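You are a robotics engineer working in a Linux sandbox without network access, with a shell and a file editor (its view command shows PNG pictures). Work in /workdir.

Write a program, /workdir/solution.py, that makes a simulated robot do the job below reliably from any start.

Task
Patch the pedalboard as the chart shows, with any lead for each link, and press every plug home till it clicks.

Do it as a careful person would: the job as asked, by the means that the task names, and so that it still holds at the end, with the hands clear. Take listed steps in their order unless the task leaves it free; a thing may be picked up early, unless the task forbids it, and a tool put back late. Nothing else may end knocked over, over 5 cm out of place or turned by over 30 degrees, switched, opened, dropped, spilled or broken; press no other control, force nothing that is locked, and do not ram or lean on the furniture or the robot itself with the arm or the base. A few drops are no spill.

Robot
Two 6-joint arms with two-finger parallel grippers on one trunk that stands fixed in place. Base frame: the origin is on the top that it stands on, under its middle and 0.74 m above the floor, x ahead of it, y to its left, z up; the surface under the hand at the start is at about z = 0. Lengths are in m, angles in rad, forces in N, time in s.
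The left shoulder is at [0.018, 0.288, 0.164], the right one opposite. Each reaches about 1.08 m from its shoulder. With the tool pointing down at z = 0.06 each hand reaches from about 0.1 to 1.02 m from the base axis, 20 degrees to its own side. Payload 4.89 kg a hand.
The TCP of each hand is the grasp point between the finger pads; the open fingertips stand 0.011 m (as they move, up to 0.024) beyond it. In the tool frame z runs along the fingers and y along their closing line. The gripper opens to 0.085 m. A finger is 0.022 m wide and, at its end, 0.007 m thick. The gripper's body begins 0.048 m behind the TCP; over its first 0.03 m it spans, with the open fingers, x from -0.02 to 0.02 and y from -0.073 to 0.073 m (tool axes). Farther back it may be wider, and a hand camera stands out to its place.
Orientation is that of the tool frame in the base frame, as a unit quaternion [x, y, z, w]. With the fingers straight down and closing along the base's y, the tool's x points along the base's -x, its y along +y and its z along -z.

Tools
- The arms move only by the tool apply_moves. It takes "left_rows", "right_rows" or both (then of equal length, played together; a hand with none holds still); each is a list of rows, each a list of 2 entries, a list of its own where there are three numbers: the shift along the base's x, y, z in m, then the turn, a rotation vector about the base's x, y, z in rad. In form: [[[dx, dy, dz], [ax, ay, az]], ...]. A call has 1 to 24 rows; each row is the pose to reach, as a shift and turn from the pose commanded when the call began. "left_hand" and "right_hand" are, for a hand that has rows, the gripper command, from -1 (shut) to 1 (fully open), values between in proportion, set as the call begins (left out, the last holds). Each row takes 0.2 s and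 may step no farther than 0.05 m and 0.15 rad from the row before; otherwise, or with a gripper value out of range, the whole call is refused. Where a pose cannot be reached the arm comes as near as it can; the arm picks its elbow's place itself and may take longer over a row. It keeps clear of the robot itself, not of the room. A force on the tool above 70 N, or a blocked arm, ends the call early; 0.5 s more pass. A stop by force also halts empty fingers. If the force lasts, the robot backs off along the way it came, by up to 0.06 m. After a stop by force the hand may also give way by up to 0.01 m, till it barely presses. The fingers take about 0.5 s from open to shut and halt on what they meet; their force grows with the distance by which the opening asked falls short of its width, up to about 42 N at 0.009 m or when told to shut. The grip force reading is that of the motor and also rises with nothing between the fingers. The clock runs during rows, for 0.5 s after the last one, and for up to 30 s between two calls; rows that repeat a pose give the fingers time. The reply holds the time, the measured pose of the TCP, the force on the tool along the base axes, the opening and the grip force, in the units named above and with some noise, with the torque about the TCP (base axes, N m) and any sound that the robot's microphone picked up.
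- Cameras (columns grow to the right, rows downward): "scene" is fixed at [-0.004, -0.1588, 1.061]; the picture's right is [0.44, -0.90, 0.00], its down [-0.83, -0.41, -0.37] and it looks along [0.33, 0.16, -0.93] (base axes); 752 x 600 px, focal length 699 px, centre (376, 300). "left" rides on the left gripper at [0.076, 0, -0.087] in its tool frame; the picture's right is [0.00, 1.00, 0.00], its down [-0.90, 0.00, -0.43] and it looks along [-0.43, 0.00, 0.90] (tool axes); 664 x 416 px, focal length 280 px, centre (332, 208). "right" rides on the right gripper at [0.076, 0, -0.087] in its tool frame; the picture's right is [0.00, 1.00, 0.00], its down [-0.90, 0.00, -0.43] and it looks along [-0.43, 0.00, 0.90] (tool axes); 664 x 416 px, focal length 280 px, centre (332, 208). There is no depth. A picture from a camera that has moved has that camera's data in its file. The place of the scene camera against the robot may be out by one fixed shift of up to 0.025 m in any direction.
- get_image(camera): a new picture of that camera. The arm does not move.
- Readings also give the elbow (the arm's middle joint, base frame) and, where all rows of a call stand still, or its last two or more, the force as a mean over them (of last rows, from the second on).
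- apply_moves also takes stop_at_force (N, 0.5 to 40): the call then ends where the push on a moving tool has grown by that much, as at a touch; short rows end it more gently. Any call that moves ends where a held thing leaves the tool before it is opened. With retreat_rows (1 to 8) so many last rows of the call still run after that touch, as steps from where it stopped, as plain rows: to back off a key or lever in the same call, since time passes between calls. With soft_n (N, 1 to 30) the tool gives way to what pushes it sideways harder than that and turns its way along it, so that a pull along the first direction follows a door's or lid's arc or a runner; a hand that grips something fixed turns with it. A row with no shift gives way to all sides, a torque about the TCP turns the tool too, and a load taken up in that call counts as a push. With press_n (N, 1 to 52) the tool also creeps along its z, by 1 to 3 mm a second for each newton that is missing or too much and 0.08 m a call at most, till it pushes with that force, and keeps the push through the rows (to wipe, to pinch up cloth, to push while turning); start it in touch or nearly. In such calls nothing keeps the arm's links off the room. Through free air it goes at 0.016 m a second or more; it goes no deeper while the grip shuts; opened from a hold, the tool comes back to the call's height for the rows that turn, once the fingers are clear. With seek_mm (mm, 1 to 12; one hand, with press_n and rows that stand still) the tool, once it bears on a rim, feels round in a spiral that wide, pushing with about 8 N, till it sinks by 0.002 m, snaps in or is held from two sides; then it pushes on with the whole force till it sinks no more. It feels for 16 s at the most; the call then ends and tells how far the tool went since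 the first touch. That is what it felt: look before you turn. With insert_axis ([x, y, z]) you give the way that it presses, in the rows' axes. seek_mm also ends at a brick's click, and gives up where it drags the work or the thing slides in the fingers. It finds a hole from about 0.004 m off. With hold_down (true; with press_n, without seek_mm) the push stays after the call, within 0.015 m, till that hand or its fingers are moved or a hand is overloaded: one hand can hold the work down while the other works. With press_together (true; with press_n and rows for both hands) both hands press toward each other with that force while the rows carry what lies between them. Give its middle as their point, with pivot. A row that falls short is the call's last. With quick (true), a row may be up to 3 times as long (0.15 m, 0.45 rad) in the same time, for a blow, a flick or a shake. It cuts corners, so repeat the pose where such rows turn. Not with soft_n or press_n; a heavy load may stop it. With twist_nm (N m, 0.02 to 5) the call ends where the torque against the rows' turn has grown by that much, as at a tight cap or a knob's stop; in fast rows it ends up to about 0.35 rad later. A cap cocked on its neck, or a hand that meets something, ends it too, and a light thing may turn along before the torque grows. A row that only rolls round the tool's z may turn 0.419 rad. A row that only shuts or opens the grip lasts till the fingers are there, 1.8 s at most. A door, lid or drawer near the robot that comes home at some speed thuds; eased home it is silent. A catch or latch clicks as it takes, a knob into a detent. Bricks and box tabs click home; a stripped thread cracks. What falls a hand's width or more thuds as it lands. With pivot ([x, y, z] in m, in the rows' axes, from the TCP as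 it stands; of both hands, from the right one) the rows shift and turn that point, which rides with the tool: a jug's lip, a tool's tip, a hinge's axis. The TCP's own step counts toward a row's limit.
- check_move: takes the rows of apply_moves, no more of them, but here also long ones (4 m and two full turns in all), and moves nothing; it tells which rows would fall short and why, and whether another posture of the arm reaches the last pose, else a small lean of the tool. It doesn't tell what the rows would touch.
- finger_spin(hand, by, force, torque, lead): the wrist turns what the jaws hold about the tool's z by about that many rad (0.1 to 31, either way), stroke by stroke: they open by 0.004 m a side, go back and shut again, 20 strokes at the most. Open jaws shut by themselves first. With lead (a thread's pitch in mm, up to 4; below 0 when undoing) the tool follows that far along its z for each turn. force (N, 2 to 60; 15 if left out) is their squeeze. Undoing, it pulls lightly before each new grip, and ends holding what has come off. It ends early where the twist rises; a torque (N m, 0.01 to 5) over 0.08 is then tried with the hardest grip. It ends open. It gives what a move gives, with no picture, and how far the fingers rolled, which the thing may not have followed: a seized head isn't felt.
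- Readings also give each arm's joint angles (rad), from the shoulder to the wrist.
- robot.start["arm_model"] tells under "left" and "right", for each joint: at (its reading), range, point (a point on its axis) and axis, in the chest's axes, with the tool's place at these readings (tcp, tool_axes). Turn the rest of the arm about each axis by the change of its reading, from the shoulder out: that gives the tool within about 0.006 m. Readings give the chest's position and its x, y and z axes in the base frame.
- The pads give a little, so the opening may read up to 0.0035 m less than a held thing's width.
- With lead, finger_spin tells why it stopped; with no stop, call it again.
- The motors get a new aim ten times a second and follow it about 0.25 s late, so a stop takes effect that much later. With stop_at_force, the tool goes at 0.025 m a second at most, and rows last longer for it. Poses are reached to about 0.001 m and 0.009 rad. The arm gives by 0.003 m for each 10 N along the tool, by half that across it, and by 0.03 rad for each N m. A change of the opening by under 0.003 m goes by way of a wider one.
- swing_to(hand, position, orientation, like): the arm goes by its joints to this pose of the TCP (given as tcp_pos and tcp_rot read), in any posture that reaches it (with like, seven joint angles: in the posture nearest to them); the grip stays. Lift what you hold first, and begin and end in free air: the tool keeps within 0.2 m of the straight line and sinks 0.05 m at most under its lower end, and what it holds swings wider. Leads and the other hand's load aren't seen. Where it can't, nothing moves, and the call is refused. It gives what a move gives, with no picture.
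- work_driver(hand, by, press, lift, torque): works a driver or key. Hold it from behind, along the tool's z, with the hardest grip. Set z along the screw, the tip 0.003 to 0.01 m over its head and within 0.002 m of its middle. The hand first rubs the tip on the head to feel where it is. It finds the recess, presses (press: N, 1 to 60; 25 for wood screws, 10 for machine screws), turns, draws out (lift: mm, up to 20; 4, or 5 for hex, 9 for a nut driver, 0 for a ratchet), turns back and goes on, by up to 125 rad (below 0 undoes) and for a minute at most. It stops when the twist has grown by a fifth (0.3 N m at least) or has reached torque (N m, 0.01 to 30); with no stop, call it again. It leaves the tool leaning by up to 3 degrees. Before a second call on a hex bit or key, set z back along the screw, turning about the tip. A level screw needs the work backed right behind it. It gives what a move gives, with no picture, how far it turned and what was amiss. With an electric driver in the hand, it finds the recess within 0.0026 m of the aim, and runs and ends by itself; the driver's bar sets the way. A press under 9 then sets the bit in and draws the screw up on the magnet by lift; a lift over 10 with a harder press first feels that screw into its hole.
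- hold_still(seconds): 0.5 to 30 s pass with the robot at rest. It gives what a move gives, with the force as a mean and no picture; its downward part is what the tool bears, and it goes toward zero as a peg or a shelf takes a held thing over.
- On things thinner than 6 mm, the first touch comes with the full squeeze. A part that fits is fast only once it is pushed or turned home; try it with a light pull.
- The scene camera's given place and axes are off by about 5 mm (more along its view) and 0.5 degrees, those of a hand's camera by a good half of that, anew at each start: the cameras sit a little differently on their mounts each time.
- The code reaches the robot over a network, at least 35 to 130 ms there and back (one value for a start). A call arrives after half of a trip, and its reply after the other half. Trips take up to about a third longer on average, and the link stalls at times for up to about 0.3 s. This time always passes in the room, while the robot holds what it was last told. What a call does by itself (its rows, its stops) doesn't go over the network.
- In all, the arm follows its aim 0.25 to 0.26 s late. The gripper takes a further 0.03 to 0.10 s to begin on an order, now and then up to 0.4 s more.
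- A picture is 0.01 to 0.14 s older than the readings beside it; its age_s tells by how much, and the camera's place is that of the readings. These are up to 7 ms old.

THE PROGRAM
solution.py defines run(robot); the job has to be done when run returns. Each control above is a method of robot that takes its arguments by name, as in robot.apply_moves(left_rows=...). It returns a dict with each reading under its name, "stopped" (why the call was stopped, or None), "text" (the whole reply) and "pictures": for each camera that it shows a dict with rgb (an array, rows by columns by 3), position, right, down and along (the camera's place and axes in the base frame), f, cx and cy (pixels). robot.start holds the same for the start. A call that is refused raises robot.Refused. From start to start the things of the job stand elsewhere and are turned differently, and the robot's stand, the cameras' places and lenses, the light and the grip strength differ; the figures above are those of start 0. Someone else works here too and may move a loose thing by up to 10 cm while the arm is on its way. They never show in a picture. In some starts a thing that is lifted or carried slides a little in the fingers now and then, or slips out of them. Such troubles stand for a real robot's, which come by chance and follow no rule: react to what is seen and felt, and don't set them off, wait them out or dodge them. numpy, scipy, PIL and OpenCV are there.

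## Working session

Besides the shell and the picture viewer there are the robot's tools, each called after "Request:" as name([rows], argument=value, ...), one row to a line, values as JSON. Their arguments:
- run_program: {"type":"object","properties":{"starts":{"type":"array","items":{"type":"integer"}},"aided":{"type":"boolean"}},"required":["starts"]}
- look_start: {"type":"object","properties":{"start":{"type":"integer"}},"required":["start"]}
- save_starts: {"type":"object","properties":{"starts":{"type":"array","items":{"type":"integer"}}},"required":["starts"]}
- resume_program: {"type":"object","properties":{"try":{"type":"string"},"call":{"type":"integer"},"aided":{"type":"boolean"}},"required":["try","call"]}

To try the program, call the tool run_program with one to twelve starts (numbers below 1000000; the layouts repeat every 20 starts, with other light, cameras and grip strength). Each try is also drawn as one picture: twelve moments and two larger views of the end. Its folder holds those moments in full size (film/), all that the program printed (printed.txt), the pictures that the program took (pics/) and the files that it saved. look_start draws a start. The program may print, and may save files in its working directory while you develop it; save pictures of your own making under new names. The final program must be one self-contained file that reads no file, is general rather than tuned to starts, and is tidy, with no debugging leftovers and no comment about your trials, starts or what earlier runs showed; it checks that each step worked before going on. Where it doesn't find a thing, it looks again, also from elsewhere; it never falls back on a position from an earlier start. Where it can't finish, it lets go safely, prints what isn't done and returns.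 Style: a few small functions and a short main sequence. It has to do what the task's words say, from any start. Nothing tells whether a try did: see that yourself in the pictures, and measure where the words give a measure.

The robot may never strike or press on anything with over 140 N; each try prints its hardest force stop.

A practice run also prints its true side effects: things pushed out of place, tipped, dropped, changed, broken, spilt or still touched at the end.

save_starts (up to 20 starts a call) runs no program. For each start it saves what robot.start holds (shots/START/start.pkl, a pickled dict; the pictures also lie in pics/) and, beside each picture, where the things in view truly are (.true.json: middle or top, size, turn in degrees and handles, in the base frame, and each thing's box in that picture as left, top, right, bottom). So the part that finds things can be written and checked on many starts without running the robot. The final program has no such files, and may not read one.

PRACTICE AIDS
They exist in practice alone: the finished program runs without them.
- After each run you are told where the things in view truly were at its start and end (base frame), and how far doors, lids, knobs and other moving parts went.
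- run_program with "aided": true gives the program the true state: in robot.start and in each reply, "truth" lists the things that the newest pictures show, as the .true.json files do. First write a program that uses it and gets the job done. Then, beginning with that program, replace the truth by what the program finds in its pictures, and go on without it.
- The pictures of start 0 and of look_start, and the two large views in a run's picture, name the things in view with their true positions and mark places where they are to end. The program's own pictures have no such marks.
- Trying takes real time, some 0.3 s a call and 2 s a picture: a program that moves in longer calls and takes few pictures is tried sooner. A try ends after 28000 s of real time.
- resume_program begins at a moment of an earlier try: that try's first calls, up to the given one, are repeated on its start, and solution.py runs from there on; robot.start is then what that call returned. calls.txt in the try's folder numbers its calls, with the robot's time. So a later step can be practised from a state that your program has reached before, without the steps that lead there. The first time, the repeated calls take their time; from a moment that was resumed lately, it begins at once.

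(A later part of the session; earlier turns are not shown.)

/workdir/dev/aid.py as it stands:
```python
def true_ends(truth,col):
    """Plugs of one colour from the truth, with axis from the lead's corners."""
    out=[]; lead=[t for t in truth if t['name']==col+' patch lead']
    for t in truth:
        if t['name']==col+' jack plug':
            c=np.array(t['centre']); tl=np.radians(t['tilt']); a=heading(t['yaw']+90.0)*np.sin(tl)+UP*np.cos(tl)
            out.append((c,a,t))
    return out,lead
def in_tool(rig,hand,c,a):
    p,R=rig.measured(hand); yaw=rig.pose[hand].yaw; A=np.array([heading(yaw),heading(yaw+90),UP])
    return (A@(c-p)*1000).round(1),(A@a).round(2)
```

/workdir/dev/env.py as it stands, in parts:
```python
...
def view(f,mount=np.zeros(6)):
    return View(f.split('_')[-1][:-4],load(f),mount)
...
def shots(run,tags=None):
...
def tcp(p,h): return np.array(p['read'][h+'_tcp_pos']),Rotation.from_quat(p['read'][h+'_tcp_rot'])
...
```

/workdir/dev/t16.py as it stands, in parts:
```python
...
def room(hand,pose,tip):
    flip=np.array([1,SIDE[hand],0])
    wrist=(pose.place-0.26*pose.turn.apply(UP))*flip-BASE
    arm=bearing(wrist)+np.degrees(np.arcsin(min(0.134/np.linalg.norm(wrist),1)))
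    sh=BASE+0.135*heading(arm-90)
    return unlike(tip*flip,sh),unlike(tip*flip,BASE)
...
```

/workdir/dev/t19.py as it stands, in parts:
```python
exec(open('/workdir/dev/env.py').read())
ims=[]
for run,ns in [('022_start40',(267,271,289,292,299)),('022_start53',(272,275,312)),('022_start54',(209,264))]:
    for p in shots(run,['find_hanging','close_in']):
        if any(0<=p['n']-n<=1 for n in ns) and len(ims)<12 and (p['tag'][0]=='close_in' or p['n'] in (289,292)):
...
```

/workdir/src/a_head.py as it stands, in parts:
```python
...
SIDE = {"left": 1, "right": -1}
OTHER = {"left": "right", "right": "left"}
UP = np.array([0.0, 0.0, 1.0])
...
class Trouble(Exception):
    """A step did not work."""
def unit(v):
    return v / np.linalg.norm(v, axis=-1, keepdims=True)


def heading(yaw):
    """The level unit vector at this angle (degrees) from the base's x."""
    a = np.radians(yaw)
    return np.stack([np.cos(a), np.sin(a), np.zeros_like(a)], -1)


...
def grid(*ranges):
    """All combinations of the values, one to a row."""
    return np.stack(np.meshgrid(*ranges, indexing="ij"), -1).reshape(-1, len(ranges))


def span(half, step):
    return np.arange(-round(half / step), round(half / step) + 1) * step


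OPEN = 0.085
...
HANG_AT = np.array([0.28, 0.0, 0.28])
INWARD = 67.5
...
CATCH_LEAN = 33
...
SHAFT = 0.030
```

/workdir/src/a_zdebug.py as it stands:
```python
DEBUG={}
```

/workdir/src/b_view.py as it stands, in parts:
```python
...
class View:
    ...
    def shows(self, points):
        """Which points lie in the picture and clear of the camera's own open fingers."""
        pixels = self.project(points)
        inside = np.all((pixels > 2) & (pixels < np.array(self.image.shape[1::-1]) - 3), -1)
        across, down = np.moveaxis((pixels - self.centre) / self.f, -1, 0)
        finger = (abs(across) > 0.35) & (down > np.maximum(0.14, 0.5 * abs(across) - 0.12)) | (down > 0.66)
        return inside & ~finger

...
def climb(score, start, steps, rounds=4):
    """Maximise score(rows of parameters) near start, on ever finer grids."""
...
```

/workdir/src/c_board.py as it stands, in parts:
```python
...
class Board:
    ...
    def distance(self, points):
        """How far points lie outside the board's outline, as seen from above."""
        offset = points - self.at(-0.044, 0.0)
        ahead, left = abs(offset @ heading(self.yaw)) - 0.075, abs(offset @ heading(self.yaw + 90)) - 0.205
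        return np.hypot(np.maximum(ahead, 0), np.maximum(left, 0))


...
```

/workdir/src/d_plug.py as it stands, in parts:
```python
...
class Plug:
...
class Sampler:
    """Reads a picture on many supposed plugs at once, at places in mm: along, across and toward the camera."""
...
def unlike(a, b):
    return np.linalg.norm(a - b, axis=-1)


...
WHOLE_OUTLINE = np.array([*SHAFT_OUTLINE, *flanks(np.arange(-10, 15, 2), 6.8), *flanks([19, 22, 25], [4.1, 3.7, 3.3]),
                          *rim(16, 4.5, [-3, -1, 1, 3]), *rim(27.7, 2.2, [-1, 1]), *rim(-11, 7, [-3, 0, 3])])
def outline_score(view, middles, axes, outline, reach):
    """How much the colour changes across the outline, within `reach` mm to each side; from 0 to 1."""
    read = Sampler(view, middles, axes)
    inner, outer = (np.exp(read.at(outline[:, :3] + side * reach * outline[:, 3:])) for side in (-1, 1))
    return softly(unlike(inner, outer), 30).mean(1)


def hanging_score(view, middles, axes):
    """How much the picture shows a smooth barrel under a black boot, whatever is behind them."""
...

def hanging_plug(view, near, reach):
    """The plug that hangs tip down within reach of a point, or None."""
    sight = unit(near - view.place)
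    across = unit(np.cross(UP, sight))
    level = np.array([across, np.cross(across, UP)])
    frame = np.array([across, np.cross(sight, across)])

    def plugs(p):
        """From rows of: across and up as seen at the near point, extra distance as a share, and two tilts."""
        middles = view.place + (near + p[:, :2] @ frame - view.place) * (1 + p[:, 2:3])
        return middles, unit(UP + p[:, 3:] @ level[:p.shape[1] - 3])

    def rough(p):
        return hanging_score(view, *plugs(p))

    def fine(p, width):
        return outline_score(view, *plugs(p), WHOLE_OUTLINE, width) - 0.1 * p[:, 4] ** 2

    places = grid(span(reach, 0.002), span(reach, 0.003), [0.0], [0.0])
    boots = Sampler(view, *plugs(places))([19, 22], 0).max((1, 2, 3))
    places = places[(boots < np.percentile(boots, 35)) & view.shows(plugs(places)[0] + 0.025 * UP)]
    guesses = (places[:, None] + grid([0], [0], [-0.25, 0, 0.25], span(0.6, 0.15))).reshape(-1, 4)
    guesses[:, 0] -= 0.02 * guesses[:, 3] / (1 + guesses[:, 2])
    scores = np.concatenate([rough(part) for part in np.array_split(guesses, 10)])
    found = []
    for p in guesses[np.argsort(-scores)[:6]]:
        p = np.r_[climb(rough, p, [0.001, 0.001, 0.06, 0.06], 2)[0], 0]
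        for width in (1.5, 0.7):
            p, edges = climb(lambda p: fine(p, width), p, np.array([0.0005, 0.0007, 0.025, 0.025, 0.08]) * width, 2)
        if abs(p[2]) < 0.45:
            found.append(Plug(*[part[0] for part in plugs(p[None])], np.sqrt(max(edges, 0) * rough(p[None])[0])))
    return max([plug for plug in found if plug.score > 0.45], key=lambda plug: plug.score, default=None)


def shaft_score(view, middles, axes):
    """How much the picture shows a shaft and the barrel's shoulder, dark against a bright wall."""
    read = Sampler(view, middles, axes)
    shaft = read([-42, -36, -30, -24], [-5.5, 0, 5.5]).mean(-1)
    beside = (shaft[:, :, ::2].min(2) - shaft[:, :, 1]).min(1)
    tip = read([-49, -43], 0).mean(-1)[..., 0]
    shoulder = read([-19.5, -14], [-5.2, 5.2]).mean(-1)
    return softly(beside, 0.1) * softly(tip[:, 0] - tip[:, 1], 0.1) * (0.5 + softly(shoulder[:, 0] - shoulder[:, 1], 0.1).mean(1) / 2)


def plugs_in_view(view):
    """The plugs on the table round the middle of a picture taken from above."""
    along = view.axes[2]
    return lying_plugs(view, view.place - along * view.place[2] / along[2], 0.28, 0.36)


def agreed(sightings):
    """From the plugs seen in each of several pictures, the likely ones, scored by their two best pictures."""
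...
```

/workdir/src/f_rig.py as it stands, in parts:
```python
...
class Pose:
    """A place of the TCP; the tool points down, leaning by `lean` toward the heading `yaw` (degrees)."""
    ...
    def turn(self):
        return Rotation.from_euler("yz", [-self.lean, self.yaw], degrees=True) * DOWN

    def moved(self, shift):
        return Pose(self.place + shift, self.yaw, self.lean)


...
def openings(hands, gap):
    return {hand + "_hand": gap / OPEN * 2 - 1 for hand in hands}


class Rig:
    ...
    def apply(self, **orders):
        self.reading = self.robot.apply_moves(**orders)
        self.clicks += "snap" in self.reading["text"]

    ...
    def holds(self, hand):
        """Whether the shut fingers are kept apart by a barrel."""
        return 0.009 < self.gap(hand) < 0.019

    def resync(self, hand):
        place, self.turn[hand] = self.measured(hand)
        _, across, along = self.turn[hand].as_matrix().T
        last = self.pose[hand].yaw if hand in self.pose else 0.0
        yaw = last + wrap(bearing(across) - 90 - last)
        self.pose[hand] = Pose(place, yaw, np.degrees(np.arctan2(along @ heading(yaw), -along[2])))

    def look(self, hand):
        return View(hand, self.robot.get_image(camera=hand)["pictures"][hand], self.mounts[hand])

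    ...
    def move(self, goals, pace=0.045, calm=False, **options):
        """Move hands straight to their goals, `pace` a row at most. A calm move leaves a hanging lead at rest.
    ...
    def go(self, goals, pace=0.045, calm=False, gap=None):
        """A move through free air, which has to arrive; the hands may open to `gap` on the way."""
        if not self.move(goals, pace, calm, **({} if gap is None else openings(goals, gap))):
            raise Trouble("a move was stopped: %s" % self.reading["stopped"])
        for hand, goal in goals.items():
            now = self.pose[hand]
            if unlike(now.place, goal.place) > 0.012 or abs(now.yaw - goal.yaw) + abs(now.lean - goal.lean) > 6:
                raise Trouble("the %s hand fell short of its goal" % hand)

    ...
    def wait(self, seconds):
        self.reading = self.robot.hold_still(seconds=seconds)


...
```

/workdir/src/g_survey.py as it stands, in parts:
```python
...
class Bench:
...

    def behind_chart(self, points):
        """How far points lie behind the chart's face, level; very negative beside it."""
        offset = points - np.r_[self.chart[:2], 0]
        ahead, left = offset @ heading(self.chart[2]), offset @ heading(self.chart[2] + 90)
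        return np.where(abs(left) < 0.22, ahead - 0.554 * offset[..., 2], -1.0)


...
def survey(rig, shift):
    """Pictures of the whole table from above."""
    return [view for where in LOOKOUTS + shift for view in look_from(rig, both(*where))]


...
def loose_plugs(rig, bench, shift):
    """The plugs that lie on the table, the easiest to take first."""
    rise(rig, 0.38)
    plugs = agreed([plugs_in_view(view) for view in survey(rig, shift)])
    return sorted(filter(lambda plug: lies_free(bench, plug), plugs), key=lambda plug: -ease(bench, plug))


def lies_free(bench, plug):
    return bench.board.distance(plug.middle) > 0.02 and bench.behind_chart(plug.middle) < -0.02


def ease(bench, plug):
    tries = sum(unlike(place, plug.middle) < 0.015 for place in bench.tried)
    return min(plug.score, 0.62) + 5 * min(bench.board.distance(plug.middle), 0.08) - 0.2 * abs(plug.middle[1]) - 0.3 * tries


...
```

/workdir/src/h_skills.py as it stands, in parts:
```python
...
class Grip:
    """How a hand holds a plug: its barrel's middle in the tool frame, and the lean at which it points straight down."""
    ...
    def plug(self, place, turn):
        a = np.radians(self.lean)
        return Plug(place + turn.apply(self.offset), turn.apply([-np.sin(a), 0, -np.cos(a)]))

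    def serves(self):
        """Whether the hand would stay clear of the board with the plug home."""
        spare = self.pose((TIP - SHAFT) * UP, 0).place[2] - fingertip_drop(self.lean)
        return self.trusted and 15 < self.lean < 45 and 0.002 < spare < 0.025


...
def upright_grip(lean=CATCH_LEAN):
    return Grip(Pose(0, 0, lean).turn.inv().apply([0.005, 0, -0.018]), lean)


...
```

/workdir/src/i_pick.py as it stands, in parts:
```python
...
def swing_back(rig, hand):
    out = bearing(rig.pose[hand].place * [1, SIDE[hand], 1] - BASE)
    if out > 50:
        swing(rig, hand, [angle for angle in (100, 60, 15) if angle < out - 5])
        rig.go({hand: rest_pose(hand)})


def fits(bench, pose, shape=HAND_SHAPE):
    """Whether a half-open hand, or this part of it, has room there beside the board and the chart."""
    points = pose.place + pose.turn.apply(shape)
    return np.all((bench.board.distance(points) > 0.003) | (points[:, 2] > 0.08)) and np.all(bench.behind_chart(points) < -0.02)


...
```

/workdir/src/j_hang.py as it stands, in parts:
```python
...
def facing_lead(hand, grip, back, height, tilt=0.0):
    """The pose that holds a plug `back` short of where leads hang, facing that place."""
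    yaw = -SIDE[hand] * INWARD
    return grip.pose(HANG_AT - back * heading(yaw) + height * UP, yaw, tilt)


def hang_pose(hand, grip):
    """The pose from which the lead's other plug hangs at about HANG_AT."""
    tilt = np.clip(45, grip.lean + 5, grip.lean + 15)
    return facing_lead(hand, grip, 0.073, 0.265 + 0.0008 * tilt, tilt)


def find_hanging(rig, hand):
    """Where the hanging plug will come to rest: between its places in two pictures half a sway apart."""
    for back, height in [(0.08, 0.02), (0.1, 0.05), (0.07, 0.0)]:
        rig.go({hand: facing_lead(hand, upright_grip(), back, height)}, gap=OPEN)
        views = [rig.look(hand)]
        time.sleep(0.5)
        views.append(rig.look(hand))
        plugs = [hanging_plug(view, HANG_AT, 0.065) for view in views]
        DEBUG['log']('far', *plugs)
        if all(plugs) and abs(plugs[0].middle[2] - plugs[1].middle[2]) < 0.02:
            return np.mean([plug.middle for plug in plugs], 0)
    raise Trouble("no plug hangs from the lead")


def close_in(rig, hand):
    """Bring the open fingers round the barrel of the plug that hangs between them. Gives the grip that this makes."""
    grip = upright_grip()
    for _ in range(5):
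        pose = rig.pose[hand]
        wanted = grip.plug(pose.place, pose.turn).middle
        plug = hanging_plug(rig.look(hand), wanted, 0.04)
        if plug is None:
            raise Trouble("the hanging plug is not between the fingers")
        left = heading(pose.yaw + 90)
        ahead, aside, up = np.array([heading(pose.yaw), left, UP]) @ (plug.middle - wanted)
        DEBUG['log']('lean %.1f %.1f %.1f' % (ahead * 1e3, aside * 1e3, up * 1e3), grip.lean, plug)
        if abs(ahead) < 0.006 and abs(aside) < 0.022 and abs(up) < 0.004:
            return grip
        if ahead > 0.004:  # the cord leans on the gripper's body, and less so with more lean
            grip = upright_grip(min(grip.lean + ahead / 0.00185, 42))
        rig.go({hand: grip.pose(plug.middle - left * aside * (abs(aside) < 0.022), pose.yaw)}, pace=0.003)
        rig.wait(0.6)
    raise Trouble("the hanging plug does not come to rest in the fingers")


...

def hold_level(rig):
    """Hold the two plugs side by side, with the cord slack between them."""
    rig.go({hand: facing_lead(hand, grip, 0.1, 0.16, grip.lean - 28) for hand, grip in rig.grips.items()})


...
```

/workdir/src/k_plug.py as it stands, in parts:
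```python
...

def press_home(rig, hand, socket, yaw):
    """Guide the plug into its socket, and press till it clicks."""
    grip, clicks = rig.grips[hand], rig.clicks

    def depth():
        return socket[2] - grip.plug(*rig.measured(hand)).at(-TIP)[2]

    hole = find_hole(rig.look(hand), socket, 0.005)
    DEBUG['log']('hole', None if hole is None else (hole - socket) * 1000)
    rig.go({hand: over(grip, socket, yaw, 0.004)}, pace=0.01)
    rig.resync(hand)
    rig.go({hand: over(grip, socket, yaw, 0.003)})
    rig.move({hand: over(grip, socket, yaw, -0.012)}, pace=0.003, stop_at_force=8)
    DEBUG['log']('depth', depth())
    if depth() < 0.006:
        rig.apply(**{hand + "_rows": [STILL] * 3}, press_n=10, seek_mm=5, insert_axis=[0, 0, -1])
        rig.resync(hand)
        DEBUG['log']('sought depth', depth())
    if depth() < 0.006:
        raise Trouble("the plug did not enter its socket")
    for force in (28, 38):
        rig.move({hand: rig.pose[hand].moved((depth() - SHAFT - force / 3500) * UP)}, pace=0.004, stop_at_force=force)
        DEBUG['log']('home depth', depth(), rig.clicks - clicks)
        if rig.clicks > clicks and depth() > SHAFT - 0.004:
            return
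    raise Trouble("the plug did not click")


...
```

View /workdir/dev/a.png

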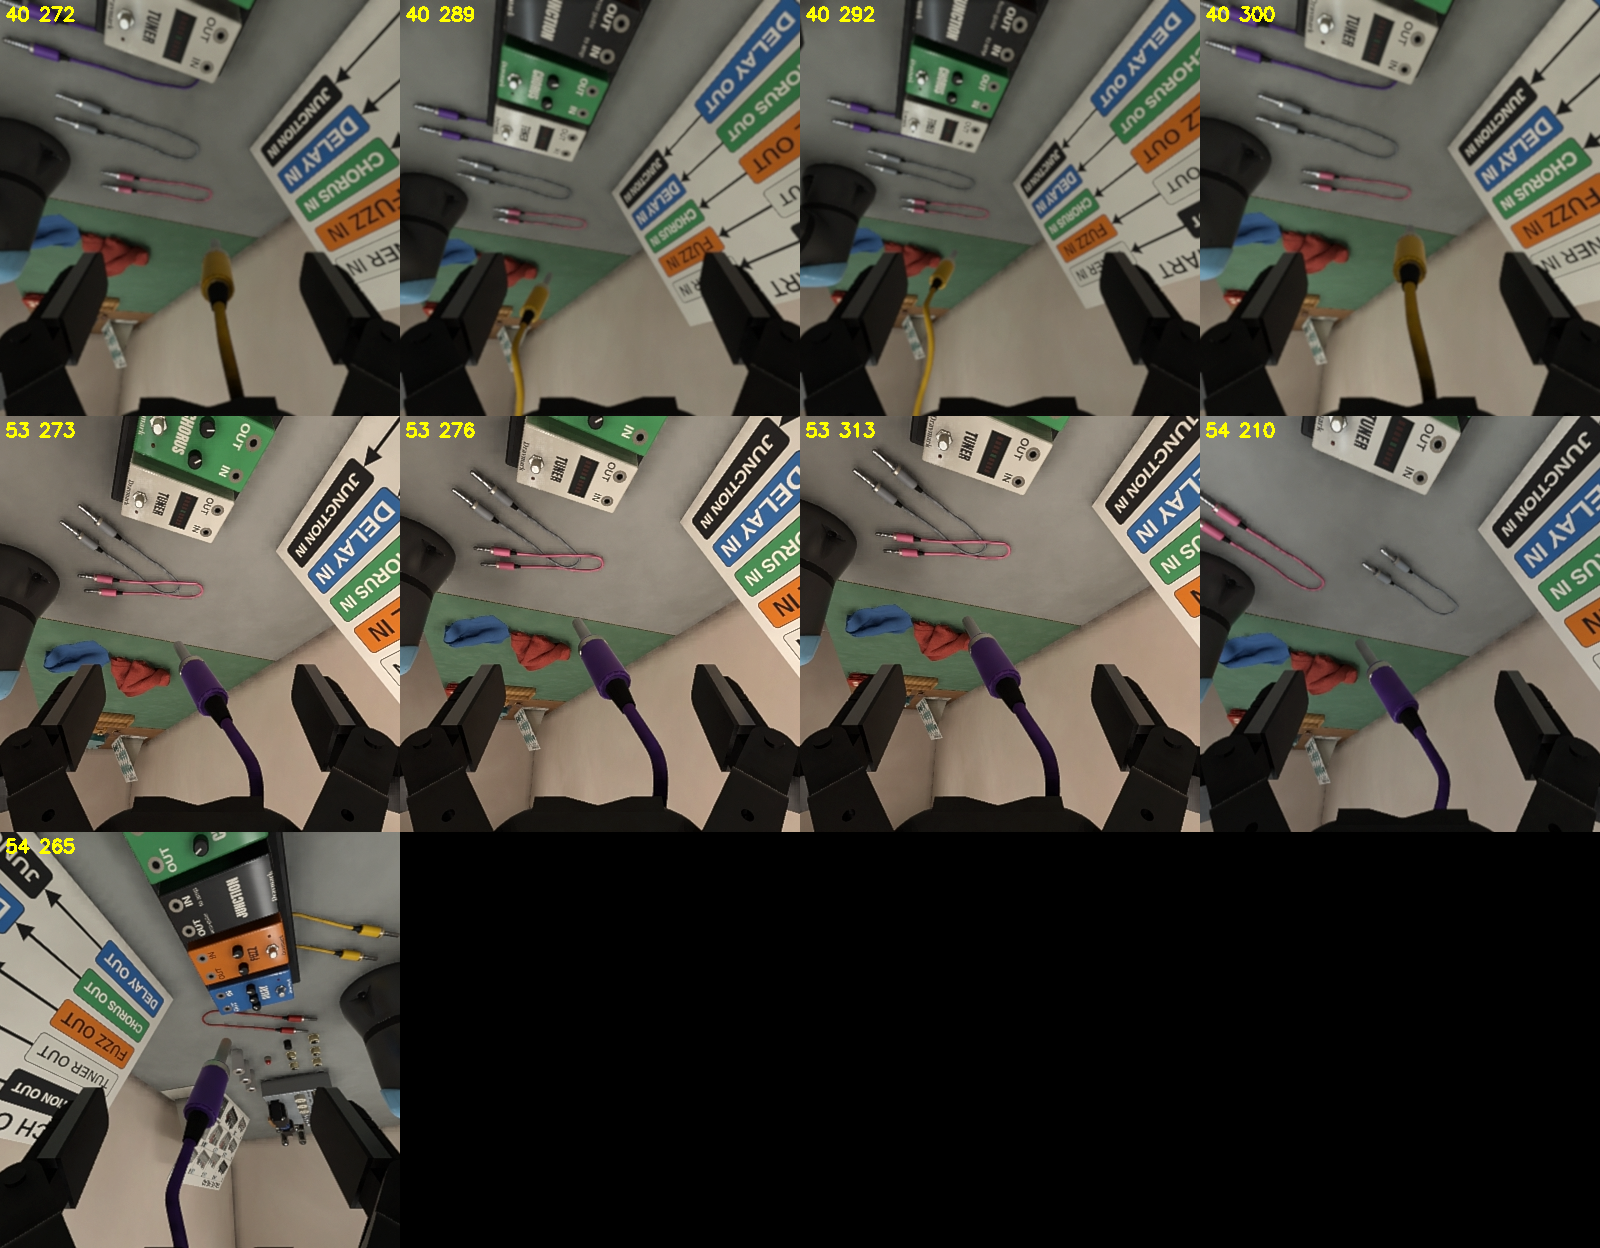

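```bash
cd /workdir && cp src/d_plug.py /tmp/d_old.py && python - <<'E'
s=open('src/d_plug.py').read()
a=s.index('def hanging_plug'); b=s.index('def shaft_score')
s=s[:a]+'''def hanging_plug(view, near, reach):
    """The plug that hangs tip down within reach of a point, or None. A kinked cord may tilt it by 40 degrees."""
    sight = unit(near - view.place)
    across = unit(np.cross(UP, sight))
    level = np.array([across, np.cross(across, UP)])
    frame = np.array([across, np.cross(sight, across)])

    def plugs(p):
        """From rows of: the boot's place across and up as seen at the near point, extra distance as a share, and two tilts."""
        boots = view.place + (near + 0.02 * UP + p[:, :2] @ frame - view.place) * (1 + p[:, 2:3])
        axes = unit(UP + p[:, 3:] @ level)
        return boots - 0.02 * axes, axes

    def rough(p):
        return hanging_score(view, *plugs(p))

    def fine(p, width):
        return outline_score(view, *plugs(p), WHOLE_OUTLINE, width) - 0.05 * p[:, 4] ** 2

    places = grid(span(reach, 0.002), span(reach, 0.003), [0.0], [0.0], [0.0])
    boots = Sampler(view, *plugs(places))([19, 22], 0).max((1, 2, 3))
    places = places[(boots < np.percentile(boots, 35)) & view.shows(plugs(places)[0] + 0.025 * UP)]
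    found = []
    for away in (0.0, -0.6):
        guesses = (places[:, None] + grid([0], [0], [-0.25, 0, 0.25], span(0.8, 0.16), [away])).reshape(-1, 5)
        scores = np.concatenate([rough(part) for part in np.array_split(guesses, 10)])
        for p in guesses[np.argsort(-scores)[:4]]:
            p = np.r_[climb(lambda p: rough(np.c_[p, np.full(len(p), away)]), p[:4], [0.001, 0.001, 0.06, 0.06], 2)[0], away]
            for width in (1.5, 0.7):
                p, edges = climb(lambda p: fine(p, width), p, np.array([0.0005, 0.0007, 0.025, 0.025, 0.08]) * width, 2)
            if abs(p[2]) < 0.45:
                found.append(Plug(*[part[0] for part in plugs(p[None])], np.sqrt(max(edges, 0) * rough(p[None])[0])))
    return max([plug for plug in found if plug.score > 0.45], key=lambda plug: plug.score, default=None)


'''+s[b:]
open('src/d_plug.py','w').write(s)
E
cat > dev/t20.py <<'E'
exec(open('/workdir/dev/env.py').read())
new=hanging_plug
s=open('/tmp/d_old.py').read(); exec(s[s.index('def hanging_plug'):s.index('def shaft_score')]); old=hanging_plug
for run in sys.argv[1:]:
    P=shots(run,['find_hanging','close_in'])
    for p in P:
        v=p['view']
        if p['tag'][0]=='close_in':
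            pl,R=tcp(p,p['cam']); near,reach=pl+R.apply([0.0056,0,0.0178]),0.04
        else: near,reach=HANG_AT,0.065
        t=time.process_time(); a=old(v,near,reach); t1=time.process_time(); b=new(v,near,reach); t2=time.process_time()
        f=lambda q: 'None' if q is None else '%s %s %.2f'%((q.middle*1000).round().astype(int),q.axis[:2].round(2),q.score)
        diff=a is None or b is None or unlike(a.middle,b.middle)>0.004
        print(run[-2:],p['n'],p['tag'][0][:5],'DIFF' if diff else 'same',f(a),'|',f(b),'%.1f %.1f'%(t1-t,t2-t1),flush=True)
E
export OMP_NUM_THREADS=1 OPENBLAS_NUM_THREADS=1
(python dev/t20.py 022_start40 022_start54 > /tmp/o1.txt &  python dev/t20.py 022_start53 022_start45 > /tmp/o2.txt; wait); cat /tmp/o1.txt /tmp/o2.txt | grep -c same;  cat /tmp/o1.txt /tmp/o2.txt | grep DIFF | cut -c1-150 | head -70
```

```text
157
40 109 find_ DIFF [264   3 283] [ 0.09 -0.41] 0.62 | [262  -4 285] [ 0.08 -0.44] 0.62 1.1 1.4
40 146 find_ DIFF [257   5 284] [ 0.08 -0.41] 0.64 | [258   9 282] [ 0.09 -0.41] 0.64 1.1 1.4
40 163 find_ DIFF [260   2 283] [ 0.08 -0.42] 0.61 | [259  -2 285] [ 0.08 -0.44] 0.62 1.0 1.3
40 184 close DIFF [267  17 283] [ 0.14 -0.41] 0.66 | [266  14 285] [ 0.12 -0.43] 0.68 0.6 1.2
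40 230 find_ DIFF None | [332 -50 289] [0.2  0.51] 0.60 1.1 1.5
40 233 find_ DIFF [291 -19 289] [0.2  0.52] 0.46 | [288 -13 291] [0.19 0.54] 0.49 1.1 1.7
40 234 find_ DIFF None | [341 -56 283] [0.28 0.4 ] 0.54 1.0 1.5
40 255 close DIFF [269  41 294] [ 0.05 -0.38] 0.63 | [270  45 291] [ 0.06 -0.38] 0.65 1.2 1.0
40 267 find_ DIFF [235 -67 293] [-0.36  0.43] 0.51 | [233 -52 297] [-0.36  0.51] 0.52 1.1 1.6
40 268 find_ DIFF [252 -58 295] [-0.34  0.52] 0.48 | [250 -48 298] [-0.33  0.57] 0.50 1.0 1.7
40 272 close DIFF None | None 0.8 1.2
40 278 find_ DIFF [246 -66 293] [-0.36  0.48] 0.47 | [244 -58 295] [-0.34  0.55] 0.49 1.0 1.6
40 279 find_ DIFF [245 -66 294] [-0.36  0.52] 0.46 | [244 -60 295] [-0.36  0.54] 0.48 0.9 1.8
40 283 close DIFF None | None 0.7 1.2
40 289 find_ DIFF None | [245 -61 294] [-0.35  0.54] 0.48 1.0 1.8
40 290 find_ DIFF None | [245 -61 294] [-0.36  0.54] 0.49 1.0 1.6
40 292 find_ DIFF None | None 1.3 2.3
40 293 find_ DIFF None | None 1.1 2.1
40 300 close DIFF None | None 1.0 1.5
54 129 find_ DIFF [260 -22 281] [0.2  0.35] 0.59 | [261 -26 280] [0.22 0.33] 0.59 1.0 1.7
54 170 close DIFF None | [275  55 286] [ 0.23 -0.55] 0.64 0.9 1.4
54 205 find_ DIFF [281 -23 280] [0.35 0.26] 0.59 | [277 -12 286] [0.2  0.47] 0.60 0.8 1.5
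54 210 close DIFF None | [278 -60 286] [0.31 0.49] 0.55 0.9 1.2
54 271 find_ DIFF [256  29 296] [ 0.01 -0.47] 0.63 | [255  24 297] [ 0.   -0.49] 0.64 1.0 1.8
54 289 find_ DIFF [264 -32 281] [0.13 0.59] 0.51 | [263 -28 282] [0.12 0.61] 0.51 1.3 1.8
54 293 close DIFF None | [273 -53 281] [0.25 0.61] 0.62 0.8 1.5
54 304 close DIFF None | [271 -47 282] [0.25 0.6 ] 0.61 0.8 1.1
53 175 find_ DIFF [266 -23 280] [0.15 0.33] 0.63 | [264 -16 282] [0.14 0.36] 0.63 0.7 1.3
53 251 find_ DIFF [263  30 299] [-0.13 -0.16] 0.69 | [260  21 301] [-0.17 -0.32] 0.69 0.8 1.4
53 252 find_ DIFF [263  32 299] [-0.13 -0.16] 0.68 | [261  23 301] [-0.16 -0.29] 0.68 0.8 1.4
53 302 find_ DIFF None | [257 -57 297] [0.08 0.61] 0.59 0.8 1.6
53 303 find_ DIFF [255 -47 296] [0.09 0.53] 0.59 | [253 -39 298] [0.07 0.57] 0.60 1.0 2.2
53 305 find_ DIFF [254 -45 296] [0.06 0.61] 0.46 | [253 -41 298] [0.05 0.62] 0.47 1.1 1.7
53 306 find_ DIFF [254 -47 296] [0.05 0.61] 0.45 | [256 -56 293] [0.06 0.59] 0.48 1.2 1.6
53 313 close DIFF None | [261 -71 298] [0.12 0.64] 0.60 0.9 1.2
45 106 find_ DIFF [275   4 290] [ 0.33 -0.14] 0.65 | [276   7 289] [0.41 0.04] 0.65 0.9 1.5
45 110 close DIFF [285  28 285] [ 0.37 -0.01] 0.54 | [283  22 289] [ 0.36 -0.04] 0.66 0.6 1.1
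45 126 find_ DIFF [273   3 289] [ 0.34 -0.11] 0.62 | [275   7 287] [ 0.37 -0.06] 0.62 0.9 1.9
45 145 find_ DIFF [272   8 289] [ 0.36 -0.07] 0.62 | [271   3 291] [ 0.34 -0.13] 0.63 1.1 1.9
45 395 find_ DIFF [262  -9 291] [0.18 0.36] 0.62 | [260   0 294] [0.13 0.45] 0.62 1.2 2.1
45 455 find_ DIFF [320 -19 274] [-0.02  0.05] 0.66 | [317 -14 276] [-0.04  0.08] 0.68 0.8 1.8
```

```bash
cd /workdir && python - <<'E'
def sub(f,a,b,n=1):
    s=open(f).read(); assert s.count(a)>=1,(f,a); open(f,'w').write(s.replace(a,b))
sub('src/h_skills.py','''    return Grip(Pose(0, 0, lean).turn.inv().apply([0.005, 0, -0.018]), lean)''','''    """The grip with the barrel in the middle of the pads."""
    return Grip(np.array([0.0056, 0, 0.0178]), lean)''')
sub('src/h_skills.py','15 < self.lean < 45','5 < self.lean < 52')
s=open('src/j_hang.py').read()
a=s.index('def find_hanging'); b=s.index('def hold_level')
s=s[:a]+'''def forward_tilt(plug, yaw):
    """How far a plug's cord end is tipped toward this heading, in degrees."""
    return np.degrees(np.arctan2(plug.axis @ heading(yaw), plug.axis[2]))


def find_hanging(rig, hand):
    """The hanging plug as it will come to rest: between its places in two pictures half a sway apart."""
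    for back, height in [(0.08, 0.02), (0.1, 0.05), (0.07, 0.0)]:
        rig.go({hand: facing_lead(hand, upright_grip(), back, height)}, gap=OPEN)
        views = [rig.look(hand)]
        time.sleep(0.5)
        views.append(rig.look(hand))
        plugs = [hanging_plug(view, HANG_AT, 0.065) for view in views]
        DEBUG['log']('far', *plugs)
        if all(plugs) and abs(plugs[0].middle[2] - plugs[1].middle[2]) < 0.02:
            return Plug((plugs[0].middle + plugs[1].middle) / 2, unit(plugs[0].axis + plugs[1].axis))
    raise Trouble("no plug hangs from the lead")


def close_in(rig, hand):
    """Bring the open fingers round the barrel of the plug that hangs between them. Gives the grip that this makes."""
    for _ in range(5):
        pose = rig.pose[hand]
        wanted = upright_grip().plug(pose.place, pose.turn).middle
        plug = hanging_plug(rig.look(hand), wanted, 0.04)
        if plug is None:
            raise Trouble("the hanging plug is not between the fingers")
        left, tilt = heading(pose.yaw + 90), forward_tilt(plug, pose.yaw)
        ahead, aside, up = np.array([heading(pose.yaw), left, UP]) @ (plug.middle - wanted)
        DEBUG['log']('lean %.1f %.1f %.1f' % (ahead * 1e3, aside * 1e3, up * 1e3), pose.lean, tilt, plug)
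        if abs(ahead) < 0.006 and abs(aside) < 0.022 and abs(up) < 0.004:
            return upright_grip(pose.lean + tilt)
        lean = pose.lean
        if ahead > 0.004:  # the cord leans on the gripper's body, and less so with more lean
            lean = min(lean + ahead / 0.00185, 42 - min(tilt, 0), 65)
        rig.go({hand: upright_grip(lean).pose(plug.middle - left * aside * (abs(aside) < 0.022), pose.yaw)}, pace=0.003)
        rig.wait(0.6)
    raise Trouble("the hanging plug does not come to rest in the fingers")


def catch(rig, hand):
    """Take the plug that hangs from the other hand. The hand goes a little past it, so that its body stills the cord."""
    holder = OTHER[hand]
    hang = hang_pose(holder, rig.grips[holder])
    if unlike(rig.pose[holder].place, hang.place) > 0.015:
        rig.go({holder: hang}, calm=True)
    swing_back(rig, hand)
    plug, yaw = find_hanging(rig, hand), -SIDE[hand] * INWARD
    aim = upright_grip(np.clip(CATCH_LEAN - 10 - forward_tilt(plug, yaw), CATCH_LEAN, 58))
    rig.go({hand: aim.pose(plug.middle - 0.04 * heading(yaw), yaw)})
    rig.go({hand: aim.pose(plug.middle + 0.01 * heading(yaw), yaw)}, pace=0.008)
    rig.wait(1.0)
    grip = close_in(rig, hand)
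    rig.grip([hand], 0, 4)
    if not rig.holds(hand):
        raise Trouble("the fingers missed the hanging plug")
    rig.grips[hand] = grip


'''+s[b:]
open('src/j_hang.py','w').write(s)
sub('src/k_plug.py','''        if rig.clicks > clicks and depth() > SHAFT - 0.004:
            return
''','''        if rig.clicks > clicks and depth() > SHAFT - 0.004:
            return ease_off(rig, hand)
''')
sub('src/k_plug.py','''def press_home(''','''def ease_off(rig, hand):
    """Take the push off a plug, so that the arm doesn't spring down when the fingers open."""
    push = rig.reading[hand + "_ft_force"][2]
    rig.move({hand: rig.pose[hand].moved(max(push - 3, 0) / ARM_STIFFNESS * UP)})
    rig.resync(hand)


def press_home(''')
sub('src/k_plug.py','force / 3500','force / ARM_STIFFNESS')
open('src/a_head.py','a').write('ARM_STIFFNESS = 3500  # N/m\n')
sub('src/f_rig.py','''        if not self.move(goals, pace, calm, **({} if gap is None else openings(goals, gap))):
            raise Trouble("a move was stopped: %s" % self.reading["stopped"])
''','''        starts = {hand: self.pose[hand] for hand in goals}
        if not self.move(goals, pace, calm, **({} if gap is None else openings(goals, gap))):
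            why = self.reading["stopped"]
            self.move(starts, pace, calm)
            raise Trouble("a move was %s" % why)
''')
sub('src/g_survey.py','''    plugs = agreed([plugs_in_view(view) for view in survey(rig, shift)])
    return sorted(filter(lambda plug: lies_free(bench, plug), plugs), key=lambda plug: -ease(bench, plug))


def lies_free(bench, plug):
    return bench.board.distance(plug.middle) > 0.02 and bench.behind_chart(plug.middle) < -0.02
''','''    plugs = [plug for plug in agreed([plugs_in_view(view) for view in survey(rig, shift)]) if lies_free(bench, plug)]
    sure = [plug for plug in plugs if plug.score > 0.62 or any(side_by_side(plug, other) for other in plugs)]
    return sorted(sure if sure and not shift.any() else plugs, key=lambda plug: -ease(bench, plug))


def lies_free(bench, plug):
    """Whether a plug lies on the open part of the table: beside the board, and before the chart."""
    return bench.board.distance(plug.middle) > 0.02 and bench.before_chart(plug.middle) > 0.02 and abs(plug.middle[1]) < 0.62


def side_by_side(plug, other):
    """Whether these lie as the two ends of a folded lead do."""
    return 0.025 < unlike(plug.middle, other.middle) < 0.065 and plug.axis @ other.axis > 0.95
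''')
sub('src/g_survey.py','''    def behind_chart(self, points):
        """How far points lie behind the chart's face, level; very negative beside it."""
        offset = points - np.r_[self.chart[:2], 0]
        ahead, left = offset @ heading(self.chart[2]), offset @ heading(self.chart[2] + 90)
        return np.where(abs(left) < 0.22, ahead - 0.554 * offset[..., 2], -1.0)
''','''    def before_chart(self, points):
        """How far points lie before the chart's sloping face; beside the chart, there is a little more room."""
        offset = points - np.r_[self.chart[:2], 0]
        ahead, left = offset @ heading(self.chart[2]), offset @ heading(self.chart[2] + 90)
        return 0.554 * offset[..., 2] - ahead + 0.12 * (abs(left) > 0.22)
''')
sub('src/i_pick.py','np.all(bench.behind_chart(points) < -0.02)','np.all(bench.before_chart(points) > 0.02)')
E
grep -n behind_chart src/*.py; sh dev/mk.sh dev/main.py
```

```text
(no output)
```

Request:
run_program(starts=[60,61,69,71,74,79])

```text
start 60: the program ran to its end; ended at 633 s after 559 calls; force stops 0; side effects: none; picture: runs/025_start60/film.png
truly, at the start (base frame, m): red patch lead middle [0.165, 0.269, 0.003]; red jack plug middle [0.048, 0.238, 0.007], turned -86.0 degrees; yellow patch lead middle [0.323, 0.365, 0.003]; yellow jack plug middle [0.203, 0.346, 0.007], turned -71.0 degrees; yellow jack plug middle [0.217, 0.305, 0.007], turned -71.0 degrees; purple patch lead middle [0.213, -0.181, 0.003]; purple jack plug middle [0.093, -0.167, 0.007], turned -86.0 degrees; purple jack plug middle [0.095, -0.211, 0.007], turned -86.0 degrees; grey patch lead middle [0.268, -0.302, 0.003]; grey jack plug middle [0.151, -0.272, 0.007], turned -94.0 degrees; grey jack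 plug middle [0.148, -0.316, 0.007], turned -94.0 degrees; pink patch lead middle [0.346, -0.429, 0.003]; pink jack plug middle [0.225, -0.418, 0.007], turned -85.0 degrees; pink jack plug middle [0.229, -0.462, 0.007], turned -85.0 degrees; patch chart middle [0.515, -0.052, 0.133], turned -90.0 degrees; pedalboard middle [0.229, 0.05, 0.039], turned -89.0 degrees
truly, at the end (base frame, m): red patch lead middle [0.321, -0.021, 0.146]; red jack plug middle [0.273, 0.068, 0.071], turned -136.0 degrees; red jack plug middle [0.276, -0.122, 0.071], turned 5.0 degrees; yellow patch lead middle [0.325, 0.129, 0.136]; yellow jack plug middle [0.271, 0.224, 0.071], turned -131.0 degrees; yellow jack plug middle [0.274, 0.034, 0.071], turned -22.0 degrees; purple patch lead middle [0.32, 0.097, 0.138]; purple jack plug middle [0.271, 0.19, 0.071], turned -123.0 degrees; purple jack plug middle [0.274, -0.01, 0.071], turned 22.0 degrees; grey patch lead middle [0.242, 0.012, 0.12]; grey jack plug middle [0.276, -0.088, 0.071], turned 18.0 degrees; grey jack plug middle [0.273, 0.112, 0.071], turned -160.0 degrees; pink patch lead middle [0.325, 0.053, 0.14]; pink jack plug middle [0.272, 0.146, 0.071], turned -140.0 degrees; pink jack plug middle [0.275, -0.044, 0.071], turned -10.0 degrees
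trying again: the fingers missed the plug
trying again: the fingers missed the plug

start 61: the program ran to its end; ended at 585 s after 462 calls; force stops 0; side effects: none; picture: runs/025_start61/film.png
truly, at the start (base frame, m): red patch lead middle [0.24, 0.268, 0.038]; red jack plug middle [0.152, 0.329, 0.007], turned -114.0 degrees; red jack plug middle [0.134, 0.289, 0.007], turned -114.0 degrees; yellow patch lead middle [0.359, 0.416, 0.003]; yellow jack plug middle [0.239, 0.404, 0.007], turned -74.0 degrees; yellow jack plug middle [0.251, 0.362, 0.007], turned -74.0 degrees; purple patch lead middle [0.241, -0.01, 0.003]; purple jack plug middle [0.123, -0.037, 0.007], turned -67.0 degrees; purple jack plug middle [0.14, -0.077, 0.007], turned -67.0 degrees; grey patch lead middle [0.356, -0.203, 0.003]; grey jack plug middle [0.24, -0.238, 0.007], turned -63.0 degrees; grey jack plug middle [0.26, -0.277, 0.007], turned -63.0 degrees; pink patch lead middle [0.448, -0.405, 0.003]; pink jack plug middle [0.343, -0.344, 0.007], turned -110.0 degrees; pink jack plug middle [0.329, -0.386, 0.007], turned -110.0 degrees; patch chart middle [0.596, -0.04, 0.133], turned -83.0 degrees
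truly, at the end (base frame, m): red patch lead middle [0.4, 0.039, 0.119]; red jack plug middle [0.351, 0.124, 0.071], turned 179.0 degrees; red jack plug middle [0.361, -0.065, 0.071], turned 83.0 degrees; yellow patch lead middle [0.402, 0.069, 0.123]; yellow jack plug middle [0.349, 0.169, 0.071], turned -179.0 degrees; yellow jack plug middle [0.359, -0.031, 0.071], turned -32.0 degrees; purple patch lead middle [0.322, 0.185, 0.097]; purple jack plug middle [0.353, 0.09, 0.071], turned 26.0 degrees; purple jack plug middle [0.343, 0.28, 0.071], turned -114.0 degrees; grey patch lead middle [0.327, 0.151, 0.119]; grey jack plug middle [0.355, 0.047, 0.071], turned 24.0 degrees; grey jack plug middle [0.345, 0.246, 0.071], turned -127.0 degrees; pink patch lead middle [0.332, 0.109, 0.139]; pink jack plug middle [0.357, 0.013, 0.071], turned 25.0 degrees; pink jack plug middle [0.347, 0.203, 0.071], turned -148.0 degrees

start 69: the program ran to its end; ended at 651 s after 527 calls; force stops 0; side effects: none; picture: runs/025_start69/film.png
truly, at the start (base frame, m): red patch lead middle [0.437, 0.316, 0.003]; red jack plug middle [0.318, 0.343, 0.007], turned -92.0 degrees; red jack plug middle [0.316, 0.3, 0.007], turned -92.0 degrees; yellow patch lead middle [0.275, 0.281, 0.003]; yellow jack plug middle [0.153, 0.282, 0.007], turned -80.0 degrees; yellow jack plug middle [0.161, 0.239, 0.007], turned -80.0 degrees; purple patch lead middle [0.231, -0.275, 0.003]; purple jack plug middle [0.112, -0.256, 0.007], turned -91.0 degrees; purple jack plug middle [0.112, -0.3, 0.007], turned -91.0 degrees; grey patch lead middle [0.306, -0.37, 0.003]; grey jack plug middle [0.202, -0.309, 0.007], turned -110.0 degrees; grey jack plug middle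 [0.187, -0.351, 0.007], turned -110.0 degrees; pink patch lead middle [0.42, -0.449, 0.003]; pink jack plug middle [0.3, -0.466, 0.007], turned -72.0 degrees; pink jack plug middle [0.314, -0.507, 0.007], turned -72.0 degrees; patch chart middle [0.472, 0.001, 0.133], turned -91.0 degrees
truly, at the end (base frame, m): red patch lead middle [0.291, -0.021, 0.165]; red jack plug middle [0.25, -0.111, 0.071], turned 18.0 degrees; red jack plug middle [0.269, 0.079, 0.071], turned 124.0 degrees; yellow patch lead middle [0.32, 0.051, 0.127]; yellow jack plug middle [0.277, 0.156, 0.071], turned -164.0 degrees; yellow jack plug middle [0.258, -0.033, 0.071], turned -47.0 degrees; purple patch lead middle [0.253, -0.097, 0.175]; purple jack plug middle [0.242, -0.188, 0.071], turned -34.0 degrees; purple jack plug middle [0.261, 0.001, 0.071], turned 134.0 degrees; grey patch lead middle [0.235, 0.028, 0.118]; grey jack plug middle [0.254, -0.077, 0.071], turned 9.0 degrees; grey jack plug middle [0.274, 0.122, 0.071], turned -153.0 degrees; pink patch lead middle [0.237, -0.046, 0.126]; pink jack plug middle [0.246, -0.154, 0.071], turned -13.0 degrees; pink jack plug middle [0.266, 0.045, 0.071], turned -168.0 degrees; valve shield middle [0.37, 0.426, 0.029], turned -90.0 degrees

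start 71: the program ran to its end; ended at 575 s after 447 calls; force stops 0; side effects: none; picture: runs/025_start71/film.png
truly, at the start (base frame, m): red patch lead middle [0.382, 0.332, 0.003]; red jack plug middle [0.263, 0.355, 0.007], turned -90.0 degrees; red jack plug middle [0.263, 0.311, 0.007], turned -90.0 degrees; yellow patch lead middle [0.257, 0.251, 0.003]; yellow jack plug middle [0.137, 0.273, 0.007], turned -90.0 degrees; yellow jack plug middle [0.137, 0.229, 0.007], turned -90.0 degrees; purple patch lead middle [0.228, -0.321, 0.003]; purple jack plug middle [0.119, -0.268, 0.007], turned -106.0 degrees; purple jack plug middle [0.107, -0.31, 0.007], turned -106.0 degrees; grey patch lead middle [0.336, -0.309, 0.004]; grey jack plug middle [0.217, -0.331, 0.008], turned -67.0 degrees; grey jack plug middle [0.233, -0.373, 0.007], turned -69.0 degrees; pink patch lead middle [0.306, -0.527, 0.003]; pink jack plug middle [0.202, -0.464, 0.007], turned -111.0 degrees; pink jack plug middle [0.187, -0.505, 0.007], turned -111.0 degrees; patch chart middle [0.561, 0.02, 0.133], turned -91.0 degrees
truly, at the end (base frame, m): red patch lead middle [0.201, 0.067, 0.091]; red jack plug middle [0.262, -0.017, 0.071], turned -9.0 degrees; red jack plug middle [0.218, 0.168, 0.071], turned -159.0 degrees; yellow patch lead middle [0.32, -0.031, 0.129]; yellow jack plug middle [0.244, 0.06, 0.071], turned -144.0 degrees; yellow jack plug middle [0.291, -0.135, 0.071], turned -47.0 degrees; purple patch lead middle [0.324, -0.073, 0.142]; purple jack plug middle [0.254, 0.016, 0.071], turned 178.0 degrees; purple jack plug middle [0.298, -0.168, 0.071], turned -52.0 degrees; grey patch lead middle [0.222, 0.035, 0.12]; grey jack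 plug middle [0.272, -0.059, 0.071], turned 22.0 degrees; grey jack plug middle [0.226, 0.135, 0.071], turned -147.0 degrees; pink patch lead middle [0.233, -0.001, 0.134]; pink jack plug middle [0.28, -0.092, 0.071], turned 25.0 degrees; pink jack plug middle [0.236, 0.093, 0.071], turned -155.0 degrees; valve shield middle [0.37, 0.426, 0.029], turned -90.0 degrees

start 74: the program ran to its end; ended at 623 s after 536 calls; force stops 0; side effects: none; picture: runs/025_start74/film.png
truly, at the start (base frame, m): red patch lead middle [0.327, 0.397, 0.003]; red jack plug middle [0.231, 0.472, 0.007], turned -118.0 degrees; red jack plug middle [0.211, 0.434, 0.007], turned -118.0 degrees; yellow patch lead middle [0.202, 0.216, 0.003]; yellow jack plug middle [0.113, 0.299, 0.007], turned -123.0 degrees; yellow jack plug middle [0.09, 0.262, 0.007], turned -123.0 degrees; purple patch lead middle [0.206, -0.193, 0.003]; purple jack plug middle [0.097, -0.14, 0.007], turned -106.0 degrees; purple jack plug middle [0.085, -0.182, 0.007], turned -106.0 degrees; grey patch lead middle [0.451, -0.311, 0.003]; grey jack plug middle [0.352, -0.242, 0.007], turned -114.0 degrees; grey jack plug middle [0.334, -0.282, 0.007], turned -114.0 degrees; pink patch lead middle [0.186, -0.326, 0.003]; pink jack plug middle [0.097, -0.244, 0.007], turned -122.0 degrees; valve shield middle [0.37, 0.65, 0.029], turned -90.0 degrees; valve shield middle [0.37, 0.588, 0.029], turned -90.0 degrees
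truly, at the end (base frame, m): red patch lead middle [0.267, 0.103, 0.107]; red jack plug middle [0.31, 0.008, 0.071], turned -8.0 degrees; red jack plug middle [0.315, 0.198, 0.071], turned -171.0 degrees; yellow patch lead middle [0.36, 0.067, 0.141]; yellow jack plug middle [0.314, 0.164, 0.071], turned -128.0 degrees; yellow jack plug middle [0.309, -0.036, 0.071], turned -5.0 degrees; purple patch lead middle [0.294, 0.186, 0.101]; purple jack plug middle [0.312, 0.085, 0.071], turned 26.0 degrees; purple jack plug middle [0.317, 0.275, 0.071], turned -119.0 degrees; grey patch lead middle [0.296, 0.148, 0.108]; grey jack plug middle [0.311, 0.042, 0.071], turned 24.0 degrees; grey jack plug middle [0.316, 0.241, 0.071], turned -121.0 degrees; pink patch lead middle [0.359, 0.021, 0.142]; pink jack plug middle [0.313, 0.119, 0.071], turned -179.0 degrees; pink jack plug middle [0.308, -0.07, 0.071], turned -38.0 degrees

start 79: the program ran to its end; ended at 538 s after 424 calls; force stops 0; side effects: none; picture: runs/025_start79/film.png
truly, at the start (base frame, m): red patch lead middle [0.3, 0.365, 0.003]; red jack plug middle [0.209, 0.445, 0.007], turned -121.0 degrees; red jack plug middle [0.187, 0.408, 0.007], turned -121.0 degrees; yellow patch lead middle [0.532, 0.384, 0.003]; yellow jack plug middle [0.41, 0.384, 0.007], turned -80.0 degrees; yellow jack plug middle [0.418, 0.341, 0.007], turned -80.0 degrees; purple patch lead middle [0.421, -0.172, 0.003]; purple jack plug middle [0.302, -0.151, 0.007], turned -92.0 degrees; purple jack plug middle [0.301, -0.194, 0.007], turned -91.0 degrees; grey patch lead middle [0.424, -0.235, 0.003]; grey jack plug middle [0.302, -0.236, 0.007], turned -78.0 degrees; grey jack plug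 middle [0.312, -0.279, 0.007], turned -78.0 degrees; pink patch lead middle [0.383, -0.439, 0.003]; pink jack plug middle [0.291, -0.36, 0.007], turned -120.0 degrees; pink jack plug middle [0.269, -0.398, 0.007], turned -120.0 degrees; patch chart middle [0.645, 0.049, 0.133], turned -83.0 degrees
truly, at the end (base frame, m): red patch lead middle [0.339, 0.06, 0.114]; red jack plug middle [0.4, -0.032, 0.071], turned -5.0 degrees; red jack plug middle [0.354, 0.163, 0.071], turned 176.0 degrees; yellow patch lead middle [0.322, 0.133, 0.1]; yellow jack plug middle [0.382, 0.044, 0.071], turned 6.0 degrees; yellow jack plug middle [0.336, 0.239, 0.071], turned -145.0 degrees; purple patch lead middle [0.434, 0.042, 0.14]; purple jack plug middle [0.364, 0.12, 0.071], turned -131.0 degrees; purple jack plug middle [0.408, -0.065, 0.071], turned 15.0 degrees; grey patch lead middle [0.323, 0.175, 0.098]; grey jack plug middle [0.372, 0.086, 0.071], turned 39.0 degrees; grey jack plug middle [0.328, 0.272, 0.071], turned -116.0 degrees; pink patch lead middle [0.336, 0.096, 0.106]; pink jack plug middle [0.39, 0.011, 0.071], turned 21.0 degrees; pink jack plug middle [0.346, 0.196, 0.071], turned -145.0 degrees
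```

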